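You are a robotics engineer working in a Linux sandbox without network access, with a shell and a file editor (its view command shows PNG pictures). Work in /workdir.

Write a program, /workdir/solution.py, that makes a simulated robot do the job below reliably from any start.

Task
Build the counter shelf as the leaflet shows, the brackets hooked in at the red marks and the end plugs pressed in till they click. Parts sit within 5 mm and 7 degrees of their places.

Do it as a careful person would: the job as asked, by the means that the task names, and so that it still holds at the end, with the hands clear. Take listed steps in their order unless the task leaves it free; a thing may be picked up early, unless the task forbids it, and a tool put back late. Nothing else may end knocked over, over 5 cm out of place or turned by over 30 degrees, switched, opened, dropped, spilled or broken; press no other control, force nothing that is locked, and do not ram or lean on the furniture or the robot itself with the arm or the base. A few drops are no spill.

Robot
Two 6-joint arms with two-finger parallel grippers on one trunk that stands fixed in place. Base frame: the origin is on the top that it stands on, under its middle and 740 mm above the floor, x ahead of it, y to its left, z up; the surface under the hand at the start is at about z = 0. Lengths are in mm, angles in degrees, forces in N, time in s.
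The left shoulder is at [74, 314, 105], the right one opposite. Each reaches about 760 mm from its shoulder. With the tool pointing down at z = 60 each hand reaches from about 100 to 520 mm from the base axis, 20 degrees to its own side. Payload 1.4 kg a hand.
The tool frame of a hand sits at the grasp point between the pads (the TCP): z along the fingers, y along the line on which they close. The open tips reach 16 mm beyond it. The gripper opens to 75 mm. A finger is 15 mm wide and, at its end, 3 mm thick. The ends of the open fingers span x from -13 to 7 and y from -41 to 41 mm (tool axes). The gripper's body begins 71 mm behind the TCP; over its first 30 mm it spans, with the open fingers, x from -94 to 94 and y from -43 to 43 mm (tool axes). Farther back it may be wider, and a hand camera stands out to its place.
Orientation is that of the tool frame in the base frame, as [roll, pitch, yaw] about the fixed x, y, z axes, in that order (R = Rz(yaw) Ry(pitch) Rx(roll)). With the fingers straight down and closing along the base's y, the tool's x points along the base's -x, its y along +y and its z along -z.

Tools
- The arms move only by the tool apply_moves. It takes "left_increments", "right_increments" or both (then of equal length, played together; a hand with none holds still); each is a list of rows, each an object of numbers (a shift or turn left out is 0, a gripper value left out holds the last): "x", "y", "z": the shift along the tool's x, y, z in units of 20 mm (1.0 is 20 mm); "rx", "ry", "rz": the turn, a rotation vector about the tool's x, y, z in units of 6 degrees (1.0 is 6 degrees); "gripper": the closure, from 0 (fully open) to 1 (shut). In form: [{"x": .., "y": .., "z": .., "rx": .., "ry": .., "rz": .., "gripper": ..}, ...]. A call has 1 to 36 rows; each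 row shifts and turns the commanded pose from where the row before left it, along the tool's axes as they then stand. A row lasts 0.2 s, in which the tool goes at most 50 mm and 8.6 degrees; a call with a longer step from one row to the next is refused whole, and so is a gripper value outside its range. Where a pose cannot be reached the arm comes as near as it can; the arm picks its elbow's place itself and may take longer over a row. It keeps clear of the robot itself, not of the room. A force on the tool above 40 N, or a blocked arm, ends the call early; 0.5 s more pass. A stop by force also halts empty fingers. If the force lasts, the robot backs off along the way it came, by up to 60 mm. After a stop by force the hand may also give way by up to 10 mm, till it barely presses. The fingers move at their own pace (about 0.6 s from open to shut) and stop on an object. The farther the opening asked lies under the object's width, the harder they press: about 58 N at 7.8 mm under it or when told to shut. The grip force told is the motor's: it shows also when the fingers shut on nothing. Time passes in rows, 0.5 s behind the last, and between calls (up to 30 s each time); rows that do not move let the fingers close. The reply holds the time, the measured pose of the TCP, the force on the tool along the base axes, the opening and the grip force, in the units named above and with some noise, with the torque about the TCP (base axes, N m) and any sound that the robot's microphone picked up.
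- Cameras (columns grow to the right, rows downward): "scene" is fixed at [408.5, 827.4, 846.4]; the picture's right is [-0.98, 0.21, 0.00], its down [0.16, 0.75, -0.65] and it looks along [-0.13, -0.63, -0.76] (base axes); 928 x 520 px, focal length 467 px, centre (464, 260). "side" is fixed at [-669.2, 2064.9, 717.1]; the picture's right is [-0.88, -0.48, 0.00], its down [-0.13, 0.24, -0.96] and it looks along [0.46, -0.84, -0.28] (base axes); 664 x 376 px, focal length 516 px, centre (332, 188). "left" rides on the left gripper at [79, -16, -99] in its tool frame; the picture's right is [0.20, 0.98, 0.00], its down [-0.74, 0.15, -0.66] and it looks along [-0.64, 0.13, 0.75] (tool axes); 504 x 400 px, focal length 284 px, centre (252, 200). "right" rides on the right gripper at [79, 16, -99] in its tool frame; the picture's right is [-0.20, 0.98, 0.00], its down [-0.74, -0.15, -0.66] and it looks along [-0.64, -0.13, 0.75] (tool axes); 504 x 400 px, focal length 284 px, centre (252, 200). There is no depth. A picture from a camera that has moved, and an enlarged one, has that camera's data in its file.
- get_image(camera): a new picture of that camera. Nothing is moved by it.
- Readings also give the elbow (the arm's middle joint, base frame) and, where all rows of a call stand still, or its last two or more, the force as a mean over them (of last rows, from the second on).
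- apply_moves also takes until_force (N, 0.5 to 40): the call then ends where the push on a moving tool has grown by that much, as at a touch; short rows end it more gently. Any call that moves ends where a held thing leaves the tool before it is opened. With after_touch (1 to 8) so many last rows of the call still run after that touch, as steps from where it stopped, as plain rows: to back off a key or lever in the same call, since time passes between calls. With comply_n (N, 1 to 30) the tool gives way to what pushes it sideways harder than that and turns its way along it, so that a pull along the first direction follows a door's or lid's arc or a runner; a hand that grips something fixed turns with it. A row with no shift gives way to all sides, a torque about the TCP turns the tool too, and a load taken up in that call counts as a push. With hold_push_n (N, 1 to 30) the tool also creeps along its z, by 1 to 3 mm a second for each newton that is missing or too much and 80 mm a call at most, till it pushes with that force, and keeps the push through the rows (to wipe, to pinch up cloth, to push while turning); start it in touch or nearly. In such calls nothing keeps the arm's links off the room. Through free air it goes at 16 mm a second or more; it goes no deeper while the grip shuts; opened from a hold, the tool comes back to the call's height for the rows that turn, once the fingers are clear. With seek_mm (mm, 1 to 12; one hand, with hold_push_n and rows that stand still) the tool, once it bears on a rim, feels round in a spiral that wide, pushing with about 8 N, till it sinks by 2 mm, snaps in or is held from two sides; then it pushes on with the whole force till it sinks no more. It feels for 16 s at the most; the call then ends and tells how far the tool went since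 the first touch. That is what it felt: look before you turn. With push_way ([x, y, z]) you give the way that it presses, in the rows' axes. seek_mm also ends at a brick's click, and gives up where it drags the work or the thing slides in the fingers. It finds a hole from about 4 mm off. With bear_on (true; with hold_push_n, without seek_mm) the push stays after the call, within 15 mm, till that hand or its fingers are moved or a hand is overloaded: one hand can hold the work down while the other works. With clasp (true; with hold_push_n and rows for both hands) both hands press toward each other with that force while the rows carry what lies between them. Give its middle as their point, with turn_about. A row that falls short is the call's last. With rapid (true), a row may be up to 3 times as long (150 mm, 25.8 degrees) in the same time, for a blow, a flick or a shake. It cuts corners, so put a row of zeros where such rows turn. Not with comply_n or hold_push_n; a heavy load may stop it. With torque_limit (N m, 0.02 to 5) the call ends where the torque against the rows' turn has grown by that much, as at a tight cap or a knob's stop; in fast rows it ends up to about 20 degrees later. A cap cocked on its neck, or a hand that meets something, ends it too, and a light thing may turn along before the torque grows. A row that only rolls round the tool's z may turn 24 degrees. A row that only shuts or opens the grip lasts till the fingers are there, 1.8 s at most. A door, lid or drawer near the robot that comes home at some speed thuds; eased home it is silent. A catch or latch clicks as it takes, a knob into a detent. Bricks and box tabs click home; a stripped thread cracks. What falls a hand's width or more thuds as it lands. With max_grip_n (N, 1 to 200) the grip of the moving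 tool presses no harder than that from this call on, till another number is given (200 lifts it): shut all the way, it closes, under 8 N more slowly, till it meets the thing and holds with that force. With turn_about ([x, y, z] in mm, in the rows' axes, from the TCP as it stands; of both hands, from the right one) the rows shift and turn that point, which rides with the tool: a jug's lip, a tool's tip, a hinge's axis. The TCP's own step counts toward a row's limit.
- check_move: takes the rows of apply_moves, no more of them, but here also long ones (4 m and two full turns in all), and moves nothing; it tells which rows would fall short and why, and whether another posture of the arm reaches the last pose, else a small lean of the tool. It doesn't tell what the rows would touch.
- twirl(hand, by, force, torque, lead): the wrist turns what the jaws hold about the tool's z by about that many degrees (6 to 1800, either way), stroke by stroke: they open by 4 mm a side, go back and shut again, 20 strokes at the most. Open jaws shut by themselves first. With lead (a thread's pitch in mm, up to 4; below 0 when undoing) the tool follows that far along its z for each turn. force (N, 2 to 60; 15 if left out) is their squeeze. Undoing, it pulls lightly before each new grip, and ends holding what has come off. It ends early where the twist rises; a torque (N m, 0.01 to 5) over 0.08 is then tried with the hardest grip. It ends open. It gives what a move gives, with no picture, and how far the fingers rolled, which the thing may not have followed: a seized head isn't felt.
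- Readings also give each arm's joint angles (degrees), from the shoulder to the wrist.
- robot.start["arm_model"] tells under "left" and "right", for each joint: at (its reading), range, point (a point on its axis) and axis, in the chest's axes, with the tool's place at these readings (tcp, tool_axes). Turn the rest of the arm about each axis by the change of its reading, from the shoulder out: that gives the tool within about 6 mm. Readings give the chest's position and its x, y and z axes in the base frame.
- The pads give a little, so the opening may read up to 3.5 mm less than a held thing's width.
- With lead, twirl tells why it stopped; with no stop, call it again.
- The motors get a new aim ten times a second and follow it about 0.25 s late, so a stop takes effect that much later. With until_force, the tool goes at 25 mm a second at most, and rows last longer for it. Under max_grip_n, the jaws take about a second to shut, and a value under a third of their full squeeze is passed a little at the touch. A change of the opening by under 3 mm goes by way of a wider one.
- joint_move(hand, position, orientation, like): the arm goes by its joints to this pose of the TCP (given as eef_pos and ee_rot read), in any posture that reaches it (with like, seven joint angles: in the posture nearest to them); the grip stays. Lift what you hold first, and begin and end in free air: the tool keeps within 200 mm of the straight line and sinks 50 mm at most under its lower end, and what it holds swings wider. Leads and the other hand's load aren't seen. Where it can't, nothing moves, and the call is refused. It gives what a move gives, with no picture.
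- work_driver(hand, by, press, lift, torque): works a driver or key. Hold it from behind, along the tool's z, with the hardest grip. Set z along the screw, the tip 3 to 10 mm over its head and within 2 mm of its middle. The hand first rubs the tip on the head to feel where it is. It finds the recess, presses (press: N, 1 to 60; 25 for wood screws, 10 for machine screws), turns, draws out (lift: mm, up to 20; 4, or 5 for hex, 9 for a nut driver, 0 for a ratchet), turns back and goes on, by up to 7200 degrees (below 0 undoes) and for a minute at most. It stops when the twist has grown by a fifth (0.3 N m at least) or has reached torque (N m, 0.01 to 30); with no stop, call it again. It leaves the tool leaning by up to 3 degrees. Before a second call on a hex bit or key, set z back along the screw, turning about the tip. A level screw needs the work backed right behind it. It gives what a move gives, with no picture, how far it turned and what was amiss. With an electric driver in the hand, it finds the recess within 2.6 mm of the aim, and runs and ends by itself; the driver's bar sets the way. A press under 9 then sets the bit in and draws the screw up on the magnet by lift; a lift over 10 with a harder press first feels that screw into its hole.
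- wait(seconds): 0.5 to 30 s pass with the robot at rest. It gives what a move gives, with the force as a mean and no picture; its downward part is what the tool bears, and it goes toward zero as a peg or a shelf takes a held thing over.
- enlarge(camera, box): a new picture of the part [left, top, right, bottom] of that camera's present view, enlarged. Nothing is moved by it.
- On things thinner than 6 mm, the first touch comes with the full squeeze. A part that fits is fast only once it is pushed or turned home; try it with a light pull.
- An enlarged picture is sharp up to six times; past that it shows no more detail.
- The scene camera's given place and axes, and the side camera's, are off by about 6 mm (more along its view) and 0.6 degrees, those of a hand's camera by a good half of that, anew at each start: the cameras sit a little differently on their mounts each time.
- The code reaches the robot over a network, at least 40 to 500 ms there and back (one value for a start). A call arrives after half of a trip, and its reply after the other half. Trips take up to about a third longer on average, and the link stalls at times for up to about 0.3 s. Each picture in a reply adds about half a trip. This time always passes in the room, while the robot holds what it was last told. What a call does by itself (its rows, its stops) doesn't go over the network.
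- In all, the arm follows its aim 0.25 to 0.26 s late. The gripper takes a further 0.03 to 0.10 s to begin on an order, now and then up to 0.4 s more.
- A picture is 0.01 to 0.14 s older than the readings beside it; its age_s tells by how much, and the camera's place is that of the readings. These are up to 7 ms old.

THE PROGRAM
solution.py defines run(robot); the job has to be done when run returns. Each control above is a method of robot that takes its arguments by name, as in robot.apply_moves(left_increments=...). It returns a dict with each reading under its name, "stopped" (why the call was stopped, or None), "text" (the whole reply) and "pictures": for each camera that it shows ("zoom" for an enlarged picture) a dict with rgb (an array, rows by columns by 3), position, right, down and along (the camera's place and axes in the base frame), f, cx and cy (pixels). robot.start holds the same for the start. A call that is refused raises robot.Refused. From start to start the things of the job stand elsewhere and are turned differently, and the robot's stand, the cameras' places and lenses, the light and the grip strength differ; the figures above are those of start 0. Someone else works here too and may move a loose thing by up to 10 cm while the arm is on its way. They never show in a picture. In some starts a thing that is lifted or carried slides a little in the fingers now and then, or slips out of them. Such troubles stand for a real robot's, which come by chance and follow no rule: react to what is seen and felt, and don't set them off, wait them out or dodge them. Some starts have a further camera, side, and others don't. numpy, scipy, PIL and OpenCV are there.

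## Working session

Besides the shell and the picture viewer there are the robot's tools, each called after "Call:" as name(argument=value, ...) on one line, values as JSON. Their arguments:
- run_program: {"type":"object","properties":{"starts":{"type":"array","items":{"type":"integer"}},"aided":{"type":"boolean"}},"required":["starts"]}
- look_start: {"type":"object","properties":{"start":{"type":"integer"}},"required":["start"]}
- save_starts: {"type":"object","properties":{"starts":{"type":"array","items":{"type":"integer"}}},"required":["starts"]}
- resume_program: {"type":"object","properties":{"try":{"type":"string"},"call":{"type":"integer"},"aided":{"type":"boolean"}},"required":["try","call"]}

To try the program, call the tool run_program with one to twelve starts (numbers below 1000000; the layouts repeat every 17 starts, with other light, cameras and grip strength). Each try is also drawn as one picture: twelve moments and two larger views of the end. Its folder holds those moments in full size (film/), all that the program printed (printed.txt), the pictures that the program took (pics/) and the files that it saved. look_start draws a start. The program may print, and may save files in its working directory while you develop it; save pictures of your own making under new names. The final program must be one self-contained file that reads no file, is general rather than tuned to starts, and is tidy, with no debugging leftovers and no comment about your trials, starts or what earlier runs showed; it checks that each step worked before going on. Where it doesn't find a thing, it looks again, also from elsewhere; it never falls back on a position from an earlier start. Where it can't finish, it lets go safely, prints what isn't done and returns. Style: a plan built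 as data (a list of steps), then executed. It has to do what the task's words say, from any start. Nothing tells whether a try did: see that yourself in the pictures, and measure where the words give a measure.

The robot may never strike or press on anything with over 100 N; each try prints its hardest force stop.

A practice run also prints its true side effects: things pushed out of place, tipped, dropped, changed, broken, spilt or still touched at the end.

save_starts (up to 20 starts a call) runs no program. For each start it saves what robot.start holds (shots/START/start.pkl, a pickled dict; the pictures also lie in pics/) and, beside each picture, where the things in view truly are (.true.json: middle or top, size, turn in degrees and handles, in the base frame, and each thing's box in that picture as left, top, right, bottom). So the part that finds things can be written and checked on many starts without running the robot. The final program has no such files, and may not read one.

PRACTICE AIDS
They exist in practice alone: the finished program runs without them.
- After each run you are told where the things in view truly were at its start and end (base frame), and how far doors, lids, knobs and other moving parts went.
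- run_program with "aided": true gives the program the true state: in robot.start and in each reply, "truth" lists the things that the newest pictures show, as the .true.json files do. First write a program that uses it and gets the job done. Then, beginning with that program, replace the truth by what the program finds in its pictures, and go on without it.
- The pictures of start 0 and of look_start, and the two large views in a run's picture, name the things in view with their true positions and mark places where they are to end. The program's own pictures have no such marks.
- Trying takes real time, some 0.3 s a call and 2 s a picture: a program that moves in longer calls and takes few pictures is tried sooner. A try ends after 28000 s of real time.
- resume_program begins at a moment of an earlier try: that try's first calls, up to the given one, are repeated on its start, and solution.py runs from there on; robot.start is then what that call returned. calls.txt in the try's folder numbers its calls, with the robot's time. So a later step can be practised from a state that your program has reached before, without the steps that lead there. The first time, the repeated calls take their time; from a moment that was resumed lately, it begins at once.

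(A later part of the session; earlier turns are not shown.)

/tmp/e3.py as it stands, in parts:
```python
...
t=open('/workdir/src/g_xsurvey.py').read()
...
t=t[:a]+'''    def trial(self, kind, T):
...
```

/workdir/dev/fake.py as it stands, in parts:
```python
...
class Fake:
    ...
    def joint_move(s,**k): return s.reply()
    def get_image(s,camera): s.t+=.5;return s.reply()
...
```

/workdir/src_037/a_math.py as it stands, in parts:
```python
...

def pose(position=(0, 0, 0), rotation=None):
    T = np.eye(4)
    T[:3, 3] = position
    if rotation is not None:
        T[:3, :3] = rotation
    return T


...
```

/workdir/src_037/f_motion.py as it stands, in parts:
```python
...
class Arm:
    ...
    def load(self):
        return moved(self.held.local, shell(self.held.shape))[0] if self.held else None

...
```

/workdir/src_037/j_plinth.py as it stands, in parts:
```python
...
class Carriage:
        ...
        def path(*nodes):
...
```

Call:
run_program(starts=[183,184,185,186,187,188,189,190,191,192,193])

```text
start 183: the program ran to its end; ended at 1485 s after 1059 calls; force stops 0; side effects: none; picture: runs/037_start183/film.png
truly, at the start (base frame, mm): shelf plinth middle [232.0, -39.0, 35.0], turned 112.0 degrees; slotted upright middle [387.0, 232.0, 28.0], turned -89.0 degrees; hook bracket middle [318.0, 283.0, 35.0], turned -89.0 degrees; hook bracket middle [473.0, 287.0, 35.0], turned -89.0 degrees; shelf board middle [383.0, 391.0, 56.0], turned -179.0 degrees; front rail middle [405.0, 335.0, 24.0], turned 1.0 degrees; slotted upright middle [381.0, -290.0, 28.0], turned -90.0 degrees; hook bracket middle [313.0, -343.0, 35.0], turned -90.0 degrees; hook bracket middle [468.0, -343.0, 35.0], turned -90.0 degrees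; shelf board middle [381.0, -450.0, 56.0], turned 0.0 degrees; front rail middle [229.0, -377.0, 23.0], turned -177.0 degrees; end plug middle [144.0, 246.0, 12.0], turned -40.0 degrees; end plug middle [204.0, -517.0, 12.0], turned -24.0 degrees; shelf parts tray middle [385.0, 310.0, 21.0], turned -89.0 degrees; shelf parts tray middle [381.0, -368.0, 21.0], turned -90.0 degrees; counter shelf leaflet middle [511.0, -30.0, 133.0], turned -90.0 degrees
truly, at the end (base frame, mm): shelf plinth middle [323.0, -3.0, 35.0], turned -90.0 degrees; slotted upright middle [377.0, 117.0, 158.0], turned -90.0 degrees; hook bracket middle [319.0, 118.0, 98.0], turned -90.0 degrees; hook bracket middle [317.0, 119.0, 226.0], turned -90.0 degrees; shelf board middle [315.0, 1.0, 119.0], turned -90.0 degrees; front rail middle [275.0, 1.0, 132.0], turned -90.0 degrees; slotted upright middle [376.0, -123.0, 158.0], turned -90.0 degrees; hook bracket middle [318.0, -122.0, 98.0], turned -90.0 degrees; hook bracket middle [316.0, -122.0, 226.0], turned -90.0 degrees; shelf board middle [313.0, -3.0, 247.0], turned -90.0 degrees; front rail middle [274.0, -2.0, 260.0], turned 90.0 degrees; end plug middle [374.0, -123.0, 302.0], turned 91.0 degrees; end plug middle [375.0, 117.0, 300.0], turned -90.0 degrees; shelf parts tray middle [381.0, -368.0, 21.0], turned -90.0 degrees; shelf parts tray middle [385.0, 310.0, 21.0], turned -89.0 degrees
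Plinth: done.
Left upright: done.
Right upright: done.
Lower left bracket: done.
Lower right bracket: done.
Lower board: done.
Lower rail: done.
Upper left bracket: done.
Upper right bracket: done.
Upper board: done.
Upper rail: done.
Left plug: done.
Right plug: done.
The shelf is built.

start 184: the program ran to its end; ended at 2197 s after 1237 calls; force stops 0; side effects: none; picture: runs/037_start184/film.png
truly, at the start (base frame, mm): shelf plinth middle [220.0, 30.0, 35.0], turned -74.0 degrees; slotted upright middle [383.0, 293.0, 28.0], turned -90.0 degrees; hook bracket middle [315.0, 346.0, 35.0], turned -90.0 degrees; hook bracket middle [470.0, 346.0, 35.0], turned -90.0 degrees; shelf board middle [382.0, 453.0, 56.0], turned -180.0 degrees; front rail middle [403.0, 396.0, 24.0], turned 0.0 degrees; slotted upright middle [381.0, -240.0, 28.0], turned -90.0 degrees; hook bracket middle [313.0, -293.0, 35.0], turned -90.0 degrees; hook bracket middle [468.0, -279.0, 36.0], turned 84.0 degrees; shelf board middle [381.0, -400.0, 56.0], turned 0.0 degrees; front rail middle [401.0, -343.0, 24.0], turned 0.0 degrees; end plug middle [170.0, 444.0, 12.0], turned -86.0 degrees; end plug middle [289.0, -448.0, 12.0], turned 20.0 degrees; shelf parts tray middle [381.0, -318.0, 21.0], turned -90.0 degrees; shelf parts tray middle [383.0, 371.0, 21.0], turned -90.0 degrees; counter shelf leaflet middle [511.0, 20.0, 133.0], turned -90.0 degrees
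truly, at the end (base frame, mm): shelf plinth middle [324.0, -9.0, 35.0], turned -91.0 degrees; slotted upright middle [375.0, -130.0, 158.0], turned -91.0 degrees; hook bracket middle [532.0, 165.0, 10.0], turned -64.0 degrees; hook bracket middle [323.0, 112.0, 98.0], turned -91.0 degrees; shelf board middle [319.0, -9.0, 120.0], turned -91.0 degrees; front rail middle [281.0, -9.0, 132.0], turned -91.0 degrees; slotted upright middle [381.0, 110.0, 158.0], turned -91.0 degrees; hook bracket middle [317.0, -129.0, 98.0], turned -91.0 degrees; hook bracket middle [321.0, 112.0, 226.0], turned -91.0 degrees; shelf board middle [381.0, -400.0, 56.0], turned 0.0 degrees; front rail middle [401.0, -343.0, 24.0], turned 0.0 degrees; end plug middle [170.0, 444.0, 12.0], turned -86.0 degrees; end plug middle [289.0, -448.0, 12.0], turned 20.0 degrees; shelf parts tray middle [382.0, 371.0, 21.0], turned -90.0 degrees; shelf parts tray middle [381.0, -318.0, 21.0], turned -90.0 degrees
Plinth: done.
Left upright, setback: the upright isn't where it was
Left upright: done.
Right upright: done.
Lower left bracket, setback: the bracket isn't where it was
Lower left bracket: done.
Lower right bracket: done.
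Lower board: done.
Lower rail: done.
Upper left bracket, setback: the bracket isn't where it was
Upper left bracket: done.
Upper right bracket, setback: the bracket isn't where it was
Upper right bracket, setback: the bracket isn't where it was
Upper right bracket, setback: the bracket isn't where it was
Upper right bracket, setback: the bracket isn't where it was
Upper right bracket, setback: the bracket isn't where it was
Upper right bracket, setback: the bracket isn't where it was
Upper right bracket, setback: the bracket isn't where it was
Upper right bracket, setback: the bracket isn't where it was
Upper right bracket, setback: the bracket isn't where it was
Upper right bracket, setback: the bracket isn't where it was
Upper right bracket, setback: the bracket isn't where it was
Upper right bracket, setback: the bracket isn't where it was
Upper right bracket, setback: the bracket isn't where it was
Upper right bracket, setback: the bracket isn't where it was
Not done: upper right bracket, upper board, upper rail, left plug, right plug.

start 185: the program ran to its end; ended at 2410 s after 1531 calls; force stops 0; side effects: none; picture: runs/037_start185/film.png
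truly, at the start (base frame, mm): shelf plinth middle [190.0, -20.0, 35.0], turned 75.0 degrees; slotted upright middle [331.0, 230.0, 28.0], turned -90.0 degrees; hook bracket middle [263.0, 283.0, 35.0], turned -90.0 degrees; hook bracket middle [418.0, 283.0, 35.0], turned -90.0 degrees; shelf board middle [331.0, 390.0, 56.0], turned -180.0 degrees; front rail middle [342.0, 485.0, 6.0], turned 153.0 degrees; slotted upright middle [331.0, -292.0, 28.0], turned -90.0 degrees; hook bracket middle [262.0, -346.0, 35.0], turned -91.0 degrees; hook bracket middle [417.0, -348.0, 35.0], turned -91.0 degrees; shelf board middle [327.0, -453.0, 56.0], turned 0.0 degrees; front rail middle [350.0, -397.0, 24.0], turned -1.0 degrees; end plug middle [224.0, 343.0, 20.0], turned -37.0 degrees; end plug middle [163.0, -499.0, 12.0], turned 140.0 degrees; shelf parts tray middle [331.0, 308.0, 21.0], turned -90.0 degrees; teal t-shirt middle [111.0, -769.0, 44.0], its own corners (two of the hem, then the upper outer ends) [[123.0, -838.0, 1.0], [119.0, -628.0, 9.0], [172.0, -715.0, 1.0], [162.0, -754.0, 1.0]], the middle of its top edge [184.0, -699.0, 1.0], 14% lying open; shelf parts tray middle [330.0, -372.0, 21.0], turned -90.0 degrees
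truly, at the end (base frame, mm): shelf plinth middle [278.0, 4.0, 35.0], turned -88.0 degrees; slotted upright middle [326.0, 127.0, 158.0], turned -88.0 degrees; hook bracket middle [267.0, 123.0, 226.0], turned -88.0 degrees; hook bracket middle [269.0, 124.0, 98.0], turned -88.0 degrees; shelf board middle [270.0, 4.0, 247.0], turned -88.0 degrees; front rail middle [232.0, 3.0, 260.0], turned 92.0 degrees; slotted upright middle [337.0, -113.0, 158.0], turned -88.0 degrees; hook bracket middle [277.0, -115.0, 226.0], turned -88.0 degrees; hook bracket middle [279.0, -116.0, 98.0], turned -88.0 degrees; shelf board middle [272.0, 5.0, 120.0], turned -88.0 degrees; front rail middle [234.0, 4.0, 132.0], turned 92.0 degrees; end plug middle [335.0, -113.0, 300.0], turned -86.0 degrees; shelf parts tray middle [331.0, -381.0, 21.0], turned -89.0 degrees; shelf parts tray middle [331.0, 308.0, 21.0], turned -90.0 degrees
truly, parts that move: door lever turns from 0 (shut) to 40 (open) degrees: -0 at the start, -0 to -0 on the way, -0 at the end
Plinth: done.
Left upright: done.
Right upright, setback: the upright isn't where it was
Right upright, setback: the upright isn't where it was
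Right upright, setback: the upright isn't where it was
Right upright, setback: the upright isn't where it was
Right upright, setback: the upright isn't where it was
Right upright, setback: the upright isn't where it was
Right upright, setback: the upright isn't where it was
Right upright, setback: stopped in row 5 (right hand): the arm was blocked (forearm on something outside); the commanded pos
Right upright, setback: stopped in row 9 (right hand): the arm was blocked (forearm on something outside); the commanded pos
Right upright: done.
Lower left bracket: done.
Lower right bracket: done.
Lower board: done.
Lower rail: done.
Upper left bracket: done.
Upper right bracket: done.
Upper board: done.
Upper rail: done.
Left plug, setback: the left plug lies askew in the fingers
Left plug, setback: the left plug lies askew in the fingers
Left plug: done.
Right plug: done.
The shelf is built.

start 186: the program ran to its end; ended at 1543 s after 983 calls; force stops 0; side effects: none; picture: runs/037_start186/film.png
truly, at the start (base frame, mm): shelf plinth middle [225.0, -22.0, 35.0], turned -74.0 degrees; slotted upright middle [381.0, 230.0, 28.0], turned -90.0 degrees; hook bracket middle [313.0, 283.0, 35.0], turned -90.0 degrees; hook bracket middle [468.0, 283.0, 35.0], turned -90.0 degrees; shelf board middle [381.0, 389.0, 56.0], turned -180.0 degrees; front rail middle [358.0, 333.0, 24.0], turned 8.0 degrees; slotted upright middle [381.0, -290.0, 28.0], turned -90.0 degrees; hook bracket middle [313.0, -343.0, 35.0], turned -90.0 degrees; hook bracket middle [468.0, -343.0, 35.0], turned -90.0 degrees; shelf board middle [381.0, -450.0, 56.0], turned 0.0 degrees; front rail middle [401.0, -393.0, 24.0], turned 0.0 degrees; end plug middle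 [174.0, 346.0, 12.0], turned 166.0 degrees; end plug middle [172.0, -402.0, 12.0], turned -169.0 degrees; shelf parts tray middle [381.0, 308.0, 21.0], turned -90.0 degrees; shelf parts tray middle [381.0, -368.0, 21.0], turned -90.0 degrees; counter shelf leaflet middle [511.0, -30.0, 133.0], turned -90.0 degrees
truly, at the end (base frame, mm): shelf plinth middle [330.0, -1.0, 35.0], turned -90.0 degrees; slotted upright middle [384.0, 119.0, 158.0], turned -90.0 degrees; hook bracket middle [326.0, 120.0, 98.0], turned -90.0 degrees; hook bracket middle [324.0, 120.0, 226.0], turned -90.0 degrees; shelf board middle [324.0, -1.0, 120.0], turned -91.0 degrees; front rail middle [285.0, -1.0, 132.0], turned -91.0 degrees; slotted upright middle [383.0, -121.0, 158.0], turned -90.0 degrees; hook bracket middle [325.0, -120.0, 98.0], turned -90.0 degrees; hook bracket middle [323.0, -120.0, 226.0], turned -90.0 degrees; shelf board middle [320.0, 0.0, 247.0], turned -90.0 degrees; front rail middle [281.0, 0.0, 260.0], turned 90.0 degrees; end plug middle [381.0, -121.0, 302.0], turned -90.0 degrees; end plug middle [382.0, 119.0, 300.0], turned 89.0 degrees; shelf parts tray middle [381.0, 308.0, 21.0], turned -90.0 degrees; shelf parts tray middle [381.0, -368.0, 21.0], turned -90.0 degrees
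Plinth: done.
Left upright: done.
Right upright: done.
Lower left bracket: done.
Lower right bracket: done.
Lower board: done.
Lower rail: done.
Upper left bracket: done.
Upper right bracket: done.
Upper board: done.
Upper rail: done.
Left plug: done.
Right plug: done.
The shelf is built.

start 187: the program ran to its end; ended at 1661 s after 1129 calls; force stops 0; side effects: none; picture: runs/037_start187/film.png
truly, at the start (base frame, mm): shelf plinth middle [273.0, 176.0, 35.0], turned -91.0 degrees; slotted upright middle [381.0, 430.0, 28.0], turned -90.0 degrees; hook bracket middle [313.0, 483.0, 35.0], turned -90.0 degrees; hook bracket middle [468.0, 483.0, 35.0], turned -90.0 degrees; shelf board middle [381.0, 589.0, 56.0], turned -180.0 degrees; front rail middle [344.0, 556.0, 14.0], turned -177.0 degrees; slotted upright middle [378.0, -95.0, 28.0], turned -89.0 degrees; hook bracket middle [310.0, -148.0, 35.0], turned -89.0 degrees; hook bracket middle [465.0, -147.0, 35.0], turned -89.0 degrees; shelf board middle [376.0, -254.0, 56.0], turned 1.0 degrees; front rail middle [399.0, -197.0, 24.0], turned 1.0 degrees; end plug middle [115.0, 515.0, 12.0], turned -132.0 degrees; end plug middle [81.0, -97.0, 12.0], turned 3.0 degrees; shelf parts tray middle [379.0, -173.0, 21.0], turned -89.0 degrees; shelf parts tray middle [381.0, 508.0, 21.0], turned -90.0 degrees; teal t-shirt middle [161.0, -569.0, 44.0], its own corners (two of the hem, then the upper outer ends) [[173.0, -638.0, 1.0], [169.0, -428.0, 9.0], [222.0, -515.0, 1.0], [212.0, -554.0, 1.0]], the middle of its top edge [234.0, -499.0, 1.0], 14% lying open
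truly, at the end (base frame, mm): shelf plinth middle [319.0, 124.0, 35.0], turned -91.0 degrees; slotted upright middle [371.0, 3.0, 158.0], turned -91.0 degrees; hook bracket middle [316.0, 243.0, 98.0], turned -91.0 degrees; hook bracket middle [311.0, 3.0, 226.0], turned -91.0 degrees; shelf board middle [310.0, 121.0, 119.0], turned -91.0 degrees; front rail middle [272.0, 122.0, 260.0], turned 89.0 degrees; slotted upright middle [374.0, 243.0, 158.0], turned -91.0 degrees; hook bracket middle [313.0, 3.0, 98.0], turned -91.0 degrees; hook bracket middle [314.0, 243.0, 226.0], turned -91.0 degrees; shelf board middle [311.0, 122.0, 247.0], turned -91.0 degrees; front rail middle [271.0, 122.0, 132.0], turned 89.0 degrees; end plug middle [372.0, 243.0, 300.0], turned 89.0 degrees; end plug middle [369.0, 3.0, 300.0], turned 89.0 degrees; teal t-shirt middle [161.0, -569.0, 44.0], its own corners (two of the hem, then the upper outer ends) [[173.0, -638.0, 1.0], [169.0, -428.0, 9.0], [222.0, -515.0, 1.0], [212.0, -554.0, 1.0]], the middle of its top edge [234.0, -499.0, 1.0], 14% lying open; shelf parts tray middle [381.0, 500.0, 21.0], turned -91.0 degrees; counter shelf leaflet middle [503.0, 177.0, 133.0], turned -91.0 degrees
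Plinth: done.
Left upright, setback: the upright isn't where it was
Left upright: done.
Right upright: done.
Lower left bracket: done.
Lower right bracket: done.
Lower board: done.
Lower rail: done.
Upper left bracket: done.
Upper right bracket, setback: the bracket isn't where it was
Upper right bracket: done.
Upper board: done.
Upper rail: done.
Left plug: done.
Right plug, setback: left hand would fall short: row 3, 4, 5 (row 3: the arm would meet the robot's body; short by 3.0 mm
Right plug, setback: out of the right arm's reach
Right plug: done.
The shelf is built.

start 188: the program ran to its end; ended at 2804 s after 1636 calls; force stops 0; side effects: none; picture: runs/037_start188/film.png
truly, at the start (base frame, mm): shelf plinth middle [221.0, 68.0, 35.0], turned 95.0 degrees; slotted upright middle [381.0, 330.0, 28.0], turned -90.0 degrees; hook bracket middle [313.0, 383.0, 35.0], turned -90.0 degrees; hook bracket middle [576.0, 446.0, 7.0], turned -23.0 degrees; shelf board middle [381.0, 490.0, 56.0], turned 180.0 degrees; front rail middle [401.0, 433.0, 24.0], turned 0.0 degrees; slotted upright middle [381.0, -190.0, 28.0], turned -90.0 degrees; hook bracket middle [313.0, -243.0, 35.0], turned -90.0 degrees; hook bracket middle [468.0, -243.0, 35.0], turned -90.0 degrees; shelf board middle [381.0, -350.0, 56.0], turned 0.0 degrees; front rail middle [401.0, -293.0, 24.0], turned 0.0 degrees; end plug middle [384.0, 586.0, 12.0], turned -165.0 degrees; end plug middle [376.0, -422.0, 12.0], turned 41.0 degrees; shelf parts tray middle [381.0, -268.0, 21.0], turned -90.0 degrees; shelf parts tray middle [381.0, 408.0, 21.0], turned -90.0 degrees; counter shelf leaflet middle [511.0, 72.0, 133.0], turned -90.0 degrees
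truly, at the end (base frame, mm): shelf plinth middle [318.0, 29.0, 35.0], turned -89.0 degrees; slotted upright middle [369.0, 149.0, 158.0], turned -89.0 degrees; hook bracket middle [311.0, 148.0, 98.0], turned -89.0 degrees; hook bracket middle [314.0, -91.0, 226.0], turned -89.0 degrees; shelf board middle [310.0, 29.0, 119.0], turned -89.0 degrees; front rail middle [270.0, 28.0, 260.0], turned -89.0 degrees; slotted upright middle [374.0, -90.0, 158.0], turned -89.0 degrees; hook bracket middle [316.0, -91.0, 98.0], turned -89.0 degrees; hook bracket middle [309.0, 147.0, 226.0], turned -89.0 degrees; shelf board middle [308.0, 27.0, 247.0], turned -89.0 degrees; front rail middle [271.0, 27.0, 132.0], turned 91.0 degrees; end plug middle [372.0, -90.0, 302.0], turned -88.0 degrees; end plug middle [367.0, 149.0, 300.0], turned -90.0 degrees; shelf parts tray middle [339.0, 430.0, 21.0], turned -77.0 degrees; shelf parts tray middle [381.0, -268.0, 21.0], turned -90.0 degrees; teal t-shirt middle [161.0, -669.0, 44.0], its own corners (two of the hem, then the upper outer ends) [[173.0, -738.0, 1.0], [169.0, -528.0, 9.0], [222.0, -615.0, 1.0], [212.0, -654.0, 1.0]], the middle of its top edge [234.0, -599.0, 1.0], 14% lying open
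truly, parts that move: door lever turns from 0 (shut) to 40 (open) degrees: -0 at the start, -0 to -0 on the way, -0 at the end
Plinth: done.
Left upright: done.
Right upright: done.
Lower left bracket: done.
Lower right bracket: done.
Lower board: done.
Lower rail: done.
Upper left bracket: done.
Upper right bracket, setback: the bracket isn't where it was
Upper right bracket, setback: the bracket isn't where it was
Upper right bracket, setback: the bracket isn't where it was
Upper right bracket, setback: the bracket isn't where it was
Upper right bracket: done.
Upper board: done.
Upper rail, setback: the rail isn't where it was
Upper rail: done.
Left plug, setback: the plug isn't where it was
Left plug, setback: the plug isn't where it was
Left plug, setback: the plug isn't where it was
Left plug: done.
Right plug, setback: the plug isn't where it was
Right plug: done.
The shelf is built.

start 189: the program ran to its end; ended at 1754 s after 1019 calls; force stops 0; side effects: none; picture: runs/037_start189/film.png
truly, at the start (base frame, mm): shelf plinth middle [241.0, 71.0, 35.0], turned -70.0 degrees; slotted upright middle [381.0, 330.0, 28.0], turned -90.0 degrees; hook bracket middle [313.0, 383.0, 35.0], turned -90.0 degrees; hook bracket middle [468.0, 383.0, 35.0], turned -90.0 degrees; shelf board middle [381.0, 490.0, 56.0], turned -180.0 degrees; front rail middle [401.0, 433.0, 24.0], turned 0.0 degrees; slotted upright middle [381.0, -190.0, 28.0], turned -90.0 degrees; hook bracket middle [303.0, -238.0, 33.0], turned 74.0 degrees; hook bracket middle [484.0, -243.0, 21.0], turned 90.0 degrees; shelf board middle [381.0, -350.0, 56.0], turned 0.0 degrees; front rail middle [401.0, -293.0, 24.0], turned 0.0 degrees; end plug middle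 [297.0, 581.0, 12.0], turned 74.0 degrees; end plug middle [104.0, -189.0, 12.0], turned -43.0 degrees; shelf parts tray middle [381.0, -268.0, 21.0], turned -90.0 degrees; shelf parts tray middle [381.0, 408.0, 21.0], turned -90.0 degrees; counter shelf leaflet middle [511.0, 70.0, 133.0], turned -90.0 degrees
truly, at the end (base frame, mm): shelf plinth middle [319.0, 20.0, 35.0], turned -90.0 degrees; slotted upright middle [372.0, 139.0, 158.0], turned -90.0 degrees; hook bracket middle [315.0, 139.0, 98.0], turned -90.0 degrees; hook bracket middle [314.0, -100.0, 98.0], turned -90.0 degrees; shelf board middle [308.0, 20.0, 247.0], turned -90.0 degrees; front rail middle [270.0, 20.0, 260.0], turned -90.0 degrees; slotted upright middle [372.0, -100.0, 158.0], turned -90.0 degrees; hook bracket middle [312.0, -100.0, 226.0], turned -90.0 degrees; hook bracket middle [313.0, 140.0, 226.0], turned -90.0 degrees; shelf board middle [313.0, 19.0, 120.0], turned -90.0 degrees; front rail middle [274.0, 20.0, 132.0], turned 90.0 degrees; end plug middle [370.0, 139.0, 302.0], turned 89.0 degrees; end plug middle [370.0, -100.0, 300.0], turned -88.0 degrees; shelf parts tray middle [381.0, 407.0, 21.0], turned -90.0 degrees; shelf parts tray middle [381.0, -268.0, 21.0], turned -90.0 degrees; teal t-shirt middle [161.0, -669.0, 44.0], its own corners (two of the hem, then the upper outer ends) [[173.0, -738.0, 1.0], [169.0, -528.0, 9.0], [222.0, -615.0, 1.0], [212.0, -654.0, 1.0]], the middle of its top edge [234.0, -599.0, 1.0], 14% lying open
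Plinth: done.
Left upright: done.
Right upright: done.
Lower left bracket: done.
Lower right bracket: done.
Lower board: done.
Lower rail: done.
Upper left bracket: done.
Upper right bracket: done.
Upper board: done.
Upper rail: done.
Left plug: done.
Right plug: done.
The shelf is built.

start 190: the program ran to its end; ended at 2258 s after 1413 calls; force stops 0; side effects: none; picture: runs/037_start190/film.png
truly, at the start (base frame, mm): shelf plinth middle [303.0, 22.0, 35.0], turned -93.0 degrees; slotted upright middle [381.0, 280.0, 28.0], turned -90.0 degrees; hook bracket middle [313.0, 333.0, 35.0], turned -90.0 degrees; hook bracket middle [468.0, 333.0, 35.0], turned -90.0 degrees; shelf board middle [381.0, 440.0, 56.0], turned -180.0 degrees; front rail middle [401.0, 383.0, 24.0], turned 0.0 degrees; slotted upright middle [386.0, -245.0, 28.0], turned -92.0 degrees; hook bracket middle [316.0, -296.0, 35.0], turned -92.0 degrees; hook bracket middle [449.0, -288.0, 32.0], turned 82.0 degrees; shelf board middle [380.0, -405.0, 56.0], turned -2.0 degrees; front rail middle [354.0, -467.0, 6.0], turned 171.0 degrees; end plug middle [246.0, 387.0, 20.0], turned -90.0 degrees; end plug middle [276.0, -335.0, 20.0], turned -22.0 degrees; shelf parts tray middle [383.0, -323.0, 21.0], turned -92.0 degrees; shelf parts tray middle [381.0, 358.0, 21.0], turned -90.0 degrees; counter shelf leaflet middle [511.0, 20.0, 133.0], turned -90.0 degrees
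truly, at the end (base frame, mm): shelf plinth middle [326.0, -4.0, 35.0], turned -90.0 degrees; slotted upright middle [381.0, 115.0, 158.0], turned -90.0 degrees; hook bracket middle [323.0, 116.0, 98.0], turned -90.0 degrees; hook bracket middle [319.0, -125.0, 226.0], turned -90.0 degrees; shelf board middle [319.0, -4.0, 248.0], turned -90.0 degrees; front rail middle [279.0, -2.0, 132.0], turned -91.0 degrees; slotted upright middle [379.0, -125.0, 158.0], turned -90.0 degrees; hook bracket middle [321.0, -125.0, 98.0], turned -90.0 degrees; hook bracket middle [321.0, 116.0, 226.0], turned -90.0 degrees; shelf board middle [318.0, -2.0, 119.0], turned -90.0 degrees; front rail middle [280.0, -5.0, 260.0], turned 90.0 degrees; end plug middle [379.0, 115.0, 302.0], turned -92.0 degrees; end plug middle [377.0, -125.0, 300.0], turned -90.0 degrees; shelf parts tray middle [381.0, 358.0, 21.0], turned -90.0 degrees; shelf parts tray middle [383.0, -323.0, 21.0], turned -92.0 degrees
Plinth: done.
Left upright: done.
Right upright: done.
Lower left bracket: done.
Lower right bracket: done.
Lower board: done.
Lower rail: done.
Upper left bracket, setback: the bracket isn't where it was
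Upper left bracket: done.
Upper right bracket, setback: the upper right bracket doesn't go in
Upper right bracket, setback: the bracket isn't where it was
Upper right bracket: done.
Upper board: done.
Upper rail: done.
Left plug: done.
Right plug: done.
The shelf is built.

start 191: the program ran to its end; ended at 2784 s after 1413 calls; force stops 0; side effects: none; picture: runs/037_start191/film.png
truly, at the start (base frame, mm): shelf plinth middle [274.0, 193.0, 35.0], turned -103.0 degrees; slotted upright middle [381.0, 430.0, 28.0], turned -90.0 degrees; hook bracket middle [313.0, 483.0, 35.0], turned -90.0 degrees; hook bracket middle [468.0, 483.0, 35.0], turned -90.0 degrees; shelf board middle [381.0, 590.0, 56.0], turned -180.0 degrees; front rail middle [401.0, 533.0, 24.0], turned 0.0 degrees; slotted upright middle [385.0, -108.0, 28.0], turned -91.0 degrees; hook bracket middle [317.0, -160.0, 35.0], turned -91.0 degrees; hook bracket middle [472.0, -161.0, 35.0], turned -91.0 degrees; shelf board middle [384.0, -267.0, 56.0], turned -1.0 degrees; front rail middle [404.0, -211.0, 24.0], turned -1.0 degrees; end plug middle [286.0, 638.0, 12.0], turned -104.0 degrees; end plug middle [140.0, -259.0, 12.0], turned -69.0 degrees; shelf parts tray middle [385.0, -186.0, 21.0], turned -91.0 degrees; shelf parts tray middle [381.0, 508.0, 21.0], turned -90.0 degrees; teal t-shirt middle [161.0, -569.0, 44.0], its own corners (two of the hem, then the upper outer ends) [[173.0, -638.0, 1.0], [169.0, -428.0, 9.0], [222.0, -515.0, 1.0], [212.0, -554.0, 1.0]], the middle of its top edge [234.0, -499.0, 1.0], 14% lying open
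truly, at the end (base frame, mm): shelf plinth middle [316.0, 110.0, 35.0], turned -90.0 degrees; slotted upright middle [370.0, 229.0, 158.0], turned -90.0 degrees; hook bracket middle [312.0, 228.0, 98.0], turned -90.0 degrees; hook bracket middle [311.0, 229.0, 226.0], turned -90.0 degrees; shelf board middle [307.0, 109.0, 119.0], turned -90.0 degrees; front rail middle [268.0, 109.0, 260.0], turned -90.0 degrees; slotted upright middle [368.0, -11.0, 158.0], turned -90.0 degrees; hook bracket middle [311.0, -11.0, 98.0], turned -90.0 degrees; hook bracket middle [309.0, -11.0, 226.0], turned -90.0 degrees; shelf board middle [306.0, 109.0, 247.0], turned -90.0 degrees; front rail middle [269.0, 110.0, 132.0], turned 90.0 degrees; end plug middle [367.0, -10.0, 300.0], turned 89.0 degrees; end plug middle [368.0, 229.0, 300.0], turned -93.0 degrees; teal t-shirt middle [161.0, -569.0, 44.0], its own corners (two of the hem, then the upper outer ends) [[173.0, -638.0, 1.0], [169.0, -428.0, 9.0], [222.0, -515.0, 1.0], [212.0, -554.0, 1.0]], the middle of its top edge [234.0, -499.0, 1.0], 14% lying open; shelf parts tray middle [388.0, 506.0, 21.0], turned -91.0 degrees; shelf parts tray middle [385.0, -185.0, 21.0], turned -91.0 degrees
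Plinth: done.
Left upright: done.
Right upright: done.
Lower left bracket: done.
Lower right bracket: done.
Lower board, setback: out of the left arm's reach
Lower board: done.
Lower rail: done.
Upper left bracket: done.
Upper right bracket: done.
Upper board: done.
Upper rail: done.
Left plug, setback: the plug isn't where it was
Left plug, setback: the plug isn't where it was
Left plug: done.
Right plug, setback: no plug is to be seen
Right plug, setback: the plug isn't where it was
Right plug, setback: the plug isn't where it was
Right plug: done.
The shelf is built.

start 192: the program ran to its end; ended at 2209 s after 1421 calls; force stops 0; side effects: none; picture: runs/037_start192/film.png
truly, at the start (base frame, mm): shelf plinth middle [250.0, 97.0, 35.0], turned 79.0 degrees; slotted upright middle [382.0, 336.0, 28.0], turned -92.0 degrees; hook bracket middle [315.0, 391.0, 35.0], turned -92.0 degrees; hook bracket middle [581.0, 406.0, 13.0], turned -177.0 degrees; shelf board middle [387.0, 495.0, 56.0], turned 178.0 degrees; front rail middle [405.0, 438.0, 24.0], turned -2.0 degrees; slotted upright middle [381.0, -190.0, 28.0], turned -90.0 degrees; hook bracket middle [313.0, -243.0, 35.0], turned -90.0 degrees; hook bracket middle [586.0, -236.0, 7.0], turned 7.0 degrees; shelf board middle [381.0, -350.0, 56.0], turned 0.0 degrees; front rail middle [401.0, -293.0, 24.0], turned 0.0 degrees; end plug middle [250.0, 447.0, 20.0], turned -92.0 degrees; end plug middle [353.0, -413.0, 12.0], turned 166.0 degrees; shelf parts tray middle [381.0, -268.0, 21.0], turned -90.0 degrees; shelf parts tray middle [384.0, 414.0, 21.0], turned -92.0 degrees; counter shelf leaflet middle [511.0, 70.0, 133.0], turned -90.0 degrees
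truly, at the end (base frame, mm): shelf plinth middle [317.0, 24.0, 35.0], turned -90.0 degrees; slotted upright middle [371.0, 144.0, 158.0], turned -90.0 degrees; hook bracket middle [313.0, 144.0, 98.0], turned -90.0 degrees; hook bracket middle [310.0, -97.0, 226.0], turned -90.0 degrees; shelf board middle [310.0, 25.0, 119.0], turned -90.0 degrees; front rail middle [268.0, 22.0, 260.0], turned 90.0 degrees; slotted upright middle [369.0, -96.0, 158.0], turned -90.0 degrees; hook bracket middle [312.0, -96.0, 98.0], turned -90.0 degrees; hook bracket middle [311.0, 144.0, 226.0], turned -90.0 degrees; shelf board middle [307.0, 22.0, 247.0], turned -90.0 degrees; front rail middle [271.0, 26.0, 132.0], turned 90.0 degrees; end plug middle [369.0, 144.0, 300.0], turned -91.0 degrees; end plug middle [368.0, -96.0, 300.0], turned 90.0 degrees; shelf parts tray middle [384.0, 414.0, 21.0], turned -92.0 degrees; shelf parts tray middle [381.0, -268.0, 21.0], turned -90.0 degrees; teal t-shirt middle [161.0, -669.0, 44.0], its own corners (two of the hem, then the upper outer ends) [[173.0, -738.0, 1.0], [169.0, -528.0, 9.0], [222.0, -615.0, 1.0], [212.0, -654.0, 1.0]], the middle of its top edge [234.0, -599.0, 1.0], 14% lying open
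truly, parts that move: door lever turns from 0 (shut) to 40 (open) degrees: -0 at the start, -0 to -0 on the way, -0 at the end
Plinth: done.
Left upright: done.
Right upright, setback: the upright isn't where it was
Right upright: done.
Lower left bracket: done.
Lower right bracket: done.
Lower board: done.
Lower rail: done.
Upper left bracket: done.
Upper right bracket, setback: the bracket isn't where it was
Upper right bracket: done.
Upper board: done.
Upper rail, setback: the rail isn't where it was
Upper rail: done.
Left plug, setback: the left plug lies askew in the fingers
Left plug: done.
Right plug: done.
The shelf is built.

start 193: the program ran to its end; ended at 2829 s after 1492 calls; force stops 0; side effects: none; picture: runs/037_start193/film.png
truly, at the start (base frame, mm): shelf plinth middle [273.0, 39.0, 35.0], turned 102.0 degrees; slotted upright middle [381.0, 330.0, 28.0], turned -90.0 degrees; hook bracket middle [313.0, 383.0, 35.0], turned -90.0 degrees; hook bracket middle [603.0, 403.0, 7.0], turned 4.0 degrees; shelf board middle [381.0, 490.0, 56.0], turned 180.0 degrees; front rail middle [401.0, 433.0, 24.0], turned 0.0 degrees; slotted upright middle [381.0, -190.0, 28.0], turned -90.0 degrees; hook bracket middle [313.0, -243.0, 35.0], turned -90.0 degrees; hook bracket middle [468.0, -243.0, 35.0], turned -90.0 degrees; shelf board middle [381.0, -350.0, 56.0], turned 0.0 degrees; front rail middle [467.0, -417.0, 6.0], turned -173.0 degrees; end plug middle [322.0, 540.0, 12.0], turned 69.0 degrees; end plug middle [264.0, -310.0, 20.0], turned 142.0 degrees; shelf parts tray middle [381.0, -268.0, 21.0], turned -90.0 degrees; shelf parts tray middle [381.0, 408.0, 21.0], turned -90.0 degrees; counter shelf leaflet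 middle [508.0, 73.0, 133.0], turned -90.0 degrees
truly, at the end (base frame, mm): shelf plinth middle [317.0, 23.0, 35.0], turned -91.0 degrees; slotted upright middle [372.0, 143.0, 158.0], turned -91.0 degrees; hook bracket middle [314.0, 144.0, 98.0], turned -91.0 degrees; hook bracket middle [310.0, -97.0, 226.0], turned -91.0 degrees; shelf board middle [307.0, 22.0, 247.0], turned -91.0 degrees; front rail middle [272.0, 26.0, 132.0], turned -91.0 degrees; slotted upright middle [370.0, -97.0, 158.0], turned -91.0 degrees; hook bracket middle [312.0, -96.0, 98.0], turned -91.0 degrees; hook bracket middle [312.0, 142.0, 226.0], turned -90.0 degrees; shelf board middle [311.0, 25.0, 120.0], turned -91.0 degrees; front rail middle [269.0, 24.0, 260.0], turned 89.0 degrees; end plug middle [370.0, 143.0, 300.0], turned 89.0 degrees; end plug middle [368.0, -96.0, 302.0], turned 89.0 degrees; shelf parts tray middle [381.0, 408.0, 21.0], turned -90.0 degrees; shelf parts tray middle [381.0, -268.0, 21.0], turned -90.0 degrees; teal t-shirt middle [161.0, -669.0, 44.0], its own corners (two of the hem, then the upper outer ends) [[173.0, -738.0, 1.0], [169.0, -528.0, 9.0], [222.0, -615.0, 1.0], [212.0, -654.0, 1.0]], the middle of its top edge [234.0, -599.0, 1.0], 14% lying open
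truly, parts that move: door lever turns from 0 (shut) to 40 (open) degrees: -0 at the start, -0 to -0 on the way, -0 at the end
Plinth: done.
Left upright: done.
Right upright: done.
Lower left bracket: done.
Lower right bracket: done.
Lower board: done.
Lower rail: done.
Upper left bracket, setback: the bracket isn't where it was
Upper left bracket: done.
Upper right bracket, setback: the bracket isn't where it was
Upper right bracket, setback: the bracket isn't where it was
Upper right bracket, setback: the bracket isn't where it was
Upper right bracket, setback: the bracket isn't where it was
Upper right bracket, setback: the bracket isn't where it was
Upper right bracket, setback: the bracket isn't where it was
Upper right bracket: done.
Upper board: done.
Upper rail, setback: the rail isn't where it was
Upper rail: done.
Left plug: done.
Right plug: done.
The shelf is built.
```

View /workdir/runs/037_start185/film.png

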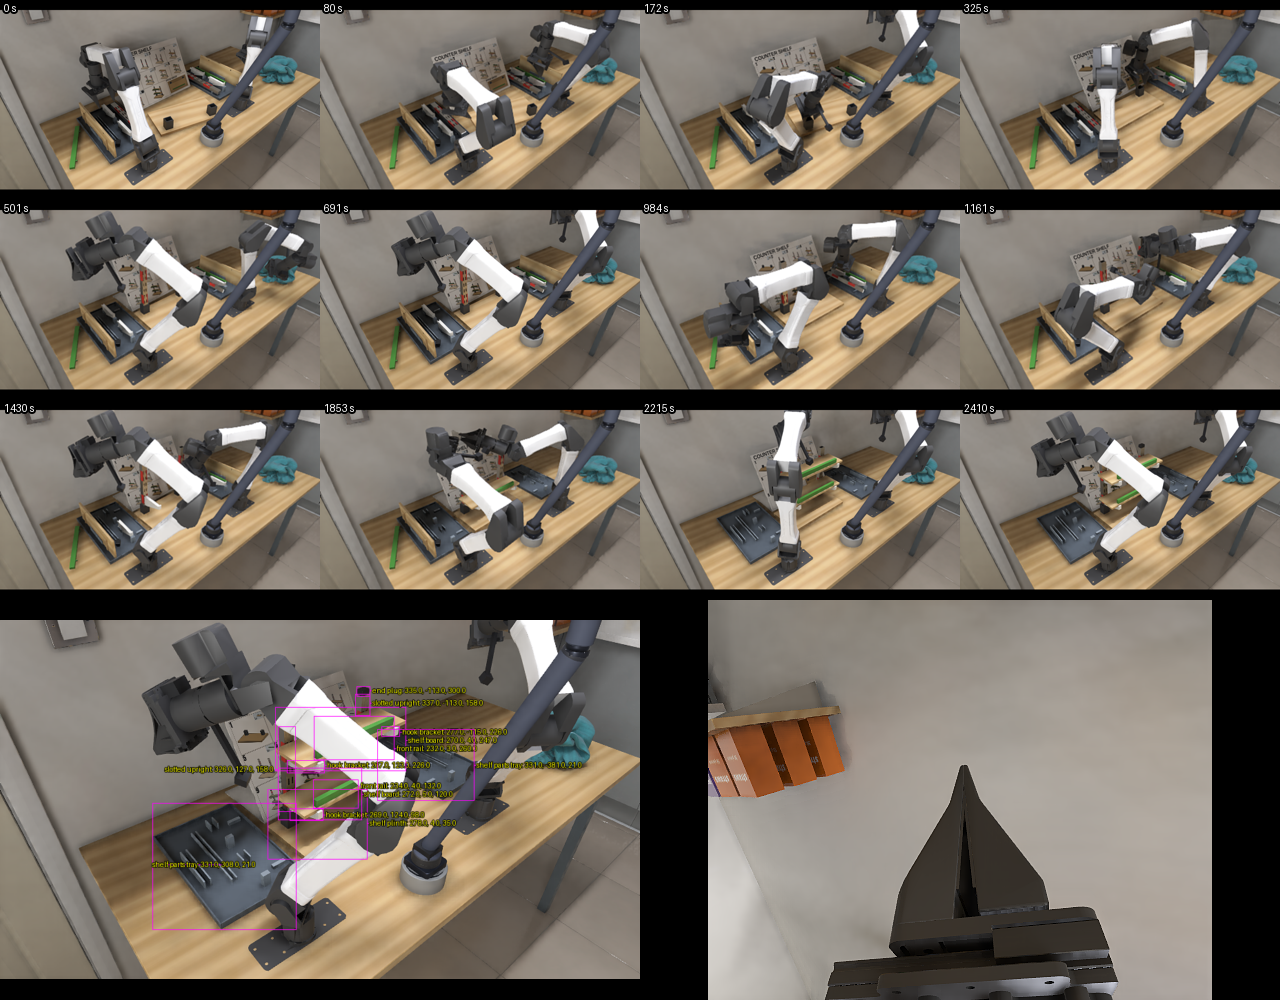

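View /workdir/runs/037_start184/film.png

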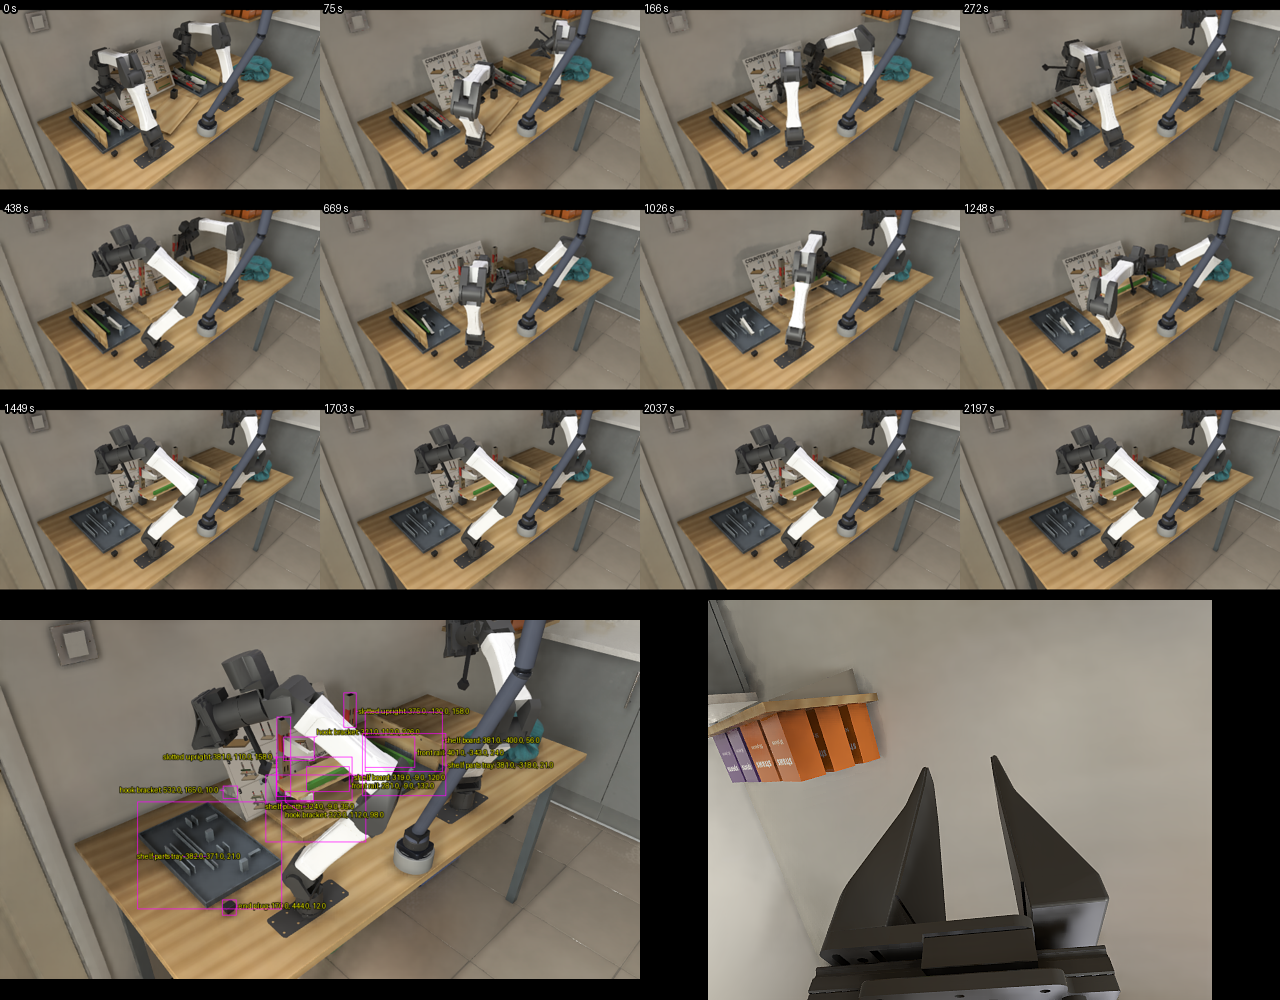

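```bash
cd /workdir; ls runs/037_start185 runs/037_start185/film; ls runs/037_start185/pics | wc -l; ls runs/037_start185/pics | tail -12; head -5 runs/037_start185/calls.txt | cut -c1-250; tail -3 runs/037_start185/calls.txt | cut -c1-250; for s in $(seq 183 193); do echo -n "$s "; grep -c -i "snap\|click" runs/037_start$s/calls.txt; done
```

```text
runs/037_start185:
calls.txt
film
film.png
pics
printed.txt
solution.py

runs/037_start185/film:
00_0s.png
01_80s.png
02_172s.png
03_325s.png
04_501s.png
05_691s.png
06_984s.png
07_1161s.png
08_1430s.png
09_1853s.png
10_2215s.png
11_2410s.png
1146
972_zoom.json
972_zoom.png
973_zoom.json
973_zoom.png
981_left.json
981_left.png
984_left.json
984_left.png
990_left.json
990_left.png
993_left.json
993_left.png
1 0.7 s check_move
2 2.6 s apply_moves
3 2.6 s enlarge
4 2.8 s check_move
5 8.2 s apply_moves
1529 2409.3 s get_image
1530 2409.7 s get_image
1531 2409.8 s get_image
183 0
184 0
185 0
186 0
187 0
188 0
189 0
190 0
191 0
192 0
193 0
```

```bash
cd /workdir && cat > dev/t44.py <<'E'
import glob,json,numpy as np,cv2,sys,os
run=sys.argv[1];P=np.array(sys.argv[2:5],float);first=int(sys.argv[5]);out=[]
fs=sorted(glob.glob(f'runs/{run}/pics/*.json'),key=lambda f:int(os.path.basename(f).split('_')[0]))
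for f in fs:
    n=int(os.path.basename(f).split('_')[0])
    if n<first: continue
    d=json.load(open(f))
    if not out and n==first: print(d)
    try: e=np.array(d['position']);v=P-e;z=v@d['along'];u=d['cx']+d['f']*(v@d['right'])/z;w=d['cy']+d['f']*(v@d['down'])/z
    except KeyError: print(d);break
    im=cv2.imread(f[:-4]+'png');r=int(45*d['f']/z)
    if z>0 and 0<u<im.shape[1] and 0<w<im.shape[0] and r>12:
        c=cv2.resize(cv2.getRectSubPix(im,(2*r,2*r),(float(u),float(w))),(200,200),interpolation=cv2.INTER_CUBIC);cv2.putText(c,os.path.basename(f)[:-5],(3,14),0,.5,(0,255,255),1);out.append(c)
out=out[-24:];out+= [out[0]*0]*(-len(out)%6)
cv2.imwrite('v/m.png',np.vstack([np.hstack(out[i:i+6]) for i in range(0,len(out),6)]));print(len(out))
E
python3 dev/t44.py 037_start185 325 127 298 1380; grep -n "" runs/037_start185/calls.txt | sed -n '1400p;1450p;1500p'
```

```text
24
1400:1400 2255.1 s apply_moves
1450:1450 2314.5 s check_move
1500:1500 2375.3 s enlarge
```

View /workdir/v/m.png

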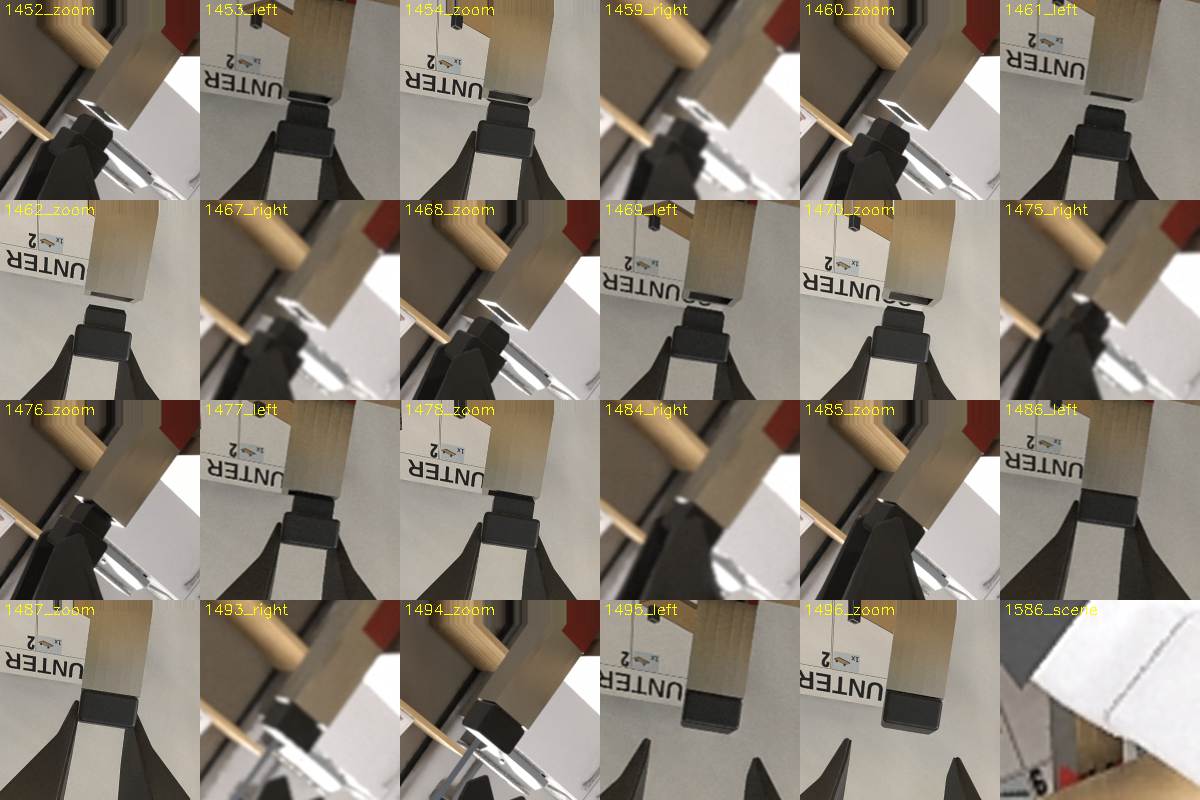

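```bash
cd /workdir && cmp solution.py dev/final_solution.py && cmp solution.py runs/037_start185/solution.py && cp solution.py dev/solution_037_final.py && cat > solution.py <<'E'
def run(robot):
    print(robot.start["left_eef_pos"], robot.start["left_ee_rot"])
    try:
        print(robot.joint_move(hand="left", position=[130, 620, 300], orientation=[180, 0, 180])["stopped"])
    except robot.Refused as e:
        print(e)
    r = robot.get_image(camera="scene")
    print([(t["name"], t.get("centre"), t.get("yaw"), t.get("tilt")) for t in r.get("truth", []) if "plug" in t["name"] or "upright" in t["name"]])
E
```

```text
(no output)
```

Call:
resume_program(try="037_start185", call=1531, aided=true)

```text
start 185: the program ran to its end; ended at 2410 s after 2 calls; force stops 0; side effects: none; picture: runs/038_start185/film.png
truly, at the start (base frame, mm): shelf plinth middle [190.0, -20.0, 35.0], turned 75.0 degrees; slotted upright middle [331.0, 230.0, 28.0], turned -90.0 degrees; hook bracket middle [263.0, 283.0, 35.0], turned -90.0 degrees; hook bracket middle [418.0, 283.0, 35.0], turned -90.0 degrees; shelf board middle [331.0, 390.0, 56.0], turned -180.0 degrees; front rail middle [342.0, 485.0, 6.0], turned 153.0 degrees; slotted upright middle [331.0, -292.0, 28.0], turned -90.0 degrees; hook bracket middle [262.0, -346.0, 35.0], turned -91.0 degrees; hook bracket middle [417.0, -348.0, 35.0], turned -91.0 degrees; shelf board middle [327.0, -453.0, 56.0], turned 0.0 degrees; front rail middle [350.0, -397.0, 24.0], turned -1.0 degrees; end plug middle [224.0, 343.0, 20.0], turned -37.0 degrees; end plug middle [163.0, -499.0, 12.0], turned 140.0 degrees; shelf parts tray middle [331.0, 308.0, 21.0], turned -90.0 degrees; teal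 t-shirt middle [111.0, -769.0, 44.0], its own corners (two of the hem, then the upper outer ends) [[123.0, -838.0, 1.0], [119.0, -628.0, 9.0], [172.0, -715.0, 1.0], [162.0, -754.0, 1.0]], the middle of its top edge [184.0, -699.0, 1.0], 14% lying open; shelf parts tray middle [330.0, -372.0, 21.0], turned -90.0 degrees
truly, at the end (base frame, mm): shelf plinth middle [278.0, 4.0, 35.0], turned -88.0 degrees; slotted upright middle [326.0, 127.0, 158.0], turned -88.0 degrees; hook bracket middle [267.0, 123.0, 226.0], turned -88.0 degrees; hook bracket middle [269.0, 124.0, 98.0], turned -88.0 degrees; shelf board middle [270.0, 4.0, 247.0], turned -88.0 degrees; front rail middle [232.0, 3.0, 260.0], turned 92.0 degrees; slotted upright middle [337.0, -113.0, 158.0], turned -88.0 degrees; hook bracket middle [277.0, -115.0, 226.0], turned -88.0 degrees; hook bracket middle [279.0, -116.0, 98.0], turned -88.0 degrees; shelf board middle [272.0, 5.0, 120.0], turned -88.0 degrees; front rail middle [234.0, 4.0, 132.0], turned 92.0 degrees; end plug middle [335.0, -113.0, 300.0], turned -86.0 degrees; shelf parts tray middle [331.0, -381.0, 21.0], turned -89.0 degrees; shelf parts tray middle [331.0, 308.0, 21.0], turned -90.0 degrees
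truly, parts that move: door lever turns from 0 (shut) to 40 (open) degrees: -0 at the start, -0 to -0 on the way, -0 at the end
[253.6, 421.4, 369.3] [171.1, 64.9, -158.2]
it found no way there; nothing moved
[('slotted upright', [326.0, 127.0, 158.0], -88.0, 1), ('slotted upright', [337.0, -113.0, 158.0], -88.0, 1), ('end plug', [335.0, -113.0, 300.0], -86.0, 1)]
```

```bash
cd /workdir && cp dev/solution_037_final.py solution.py && cmp solution.py runs/037_start193/solution.py && echo "restored, identical to the tested file" && wc -l solution.py && ls -d runs/038*
```

```text
restored, identical to the tested file
3307 solution.py
runs/038_start185
```

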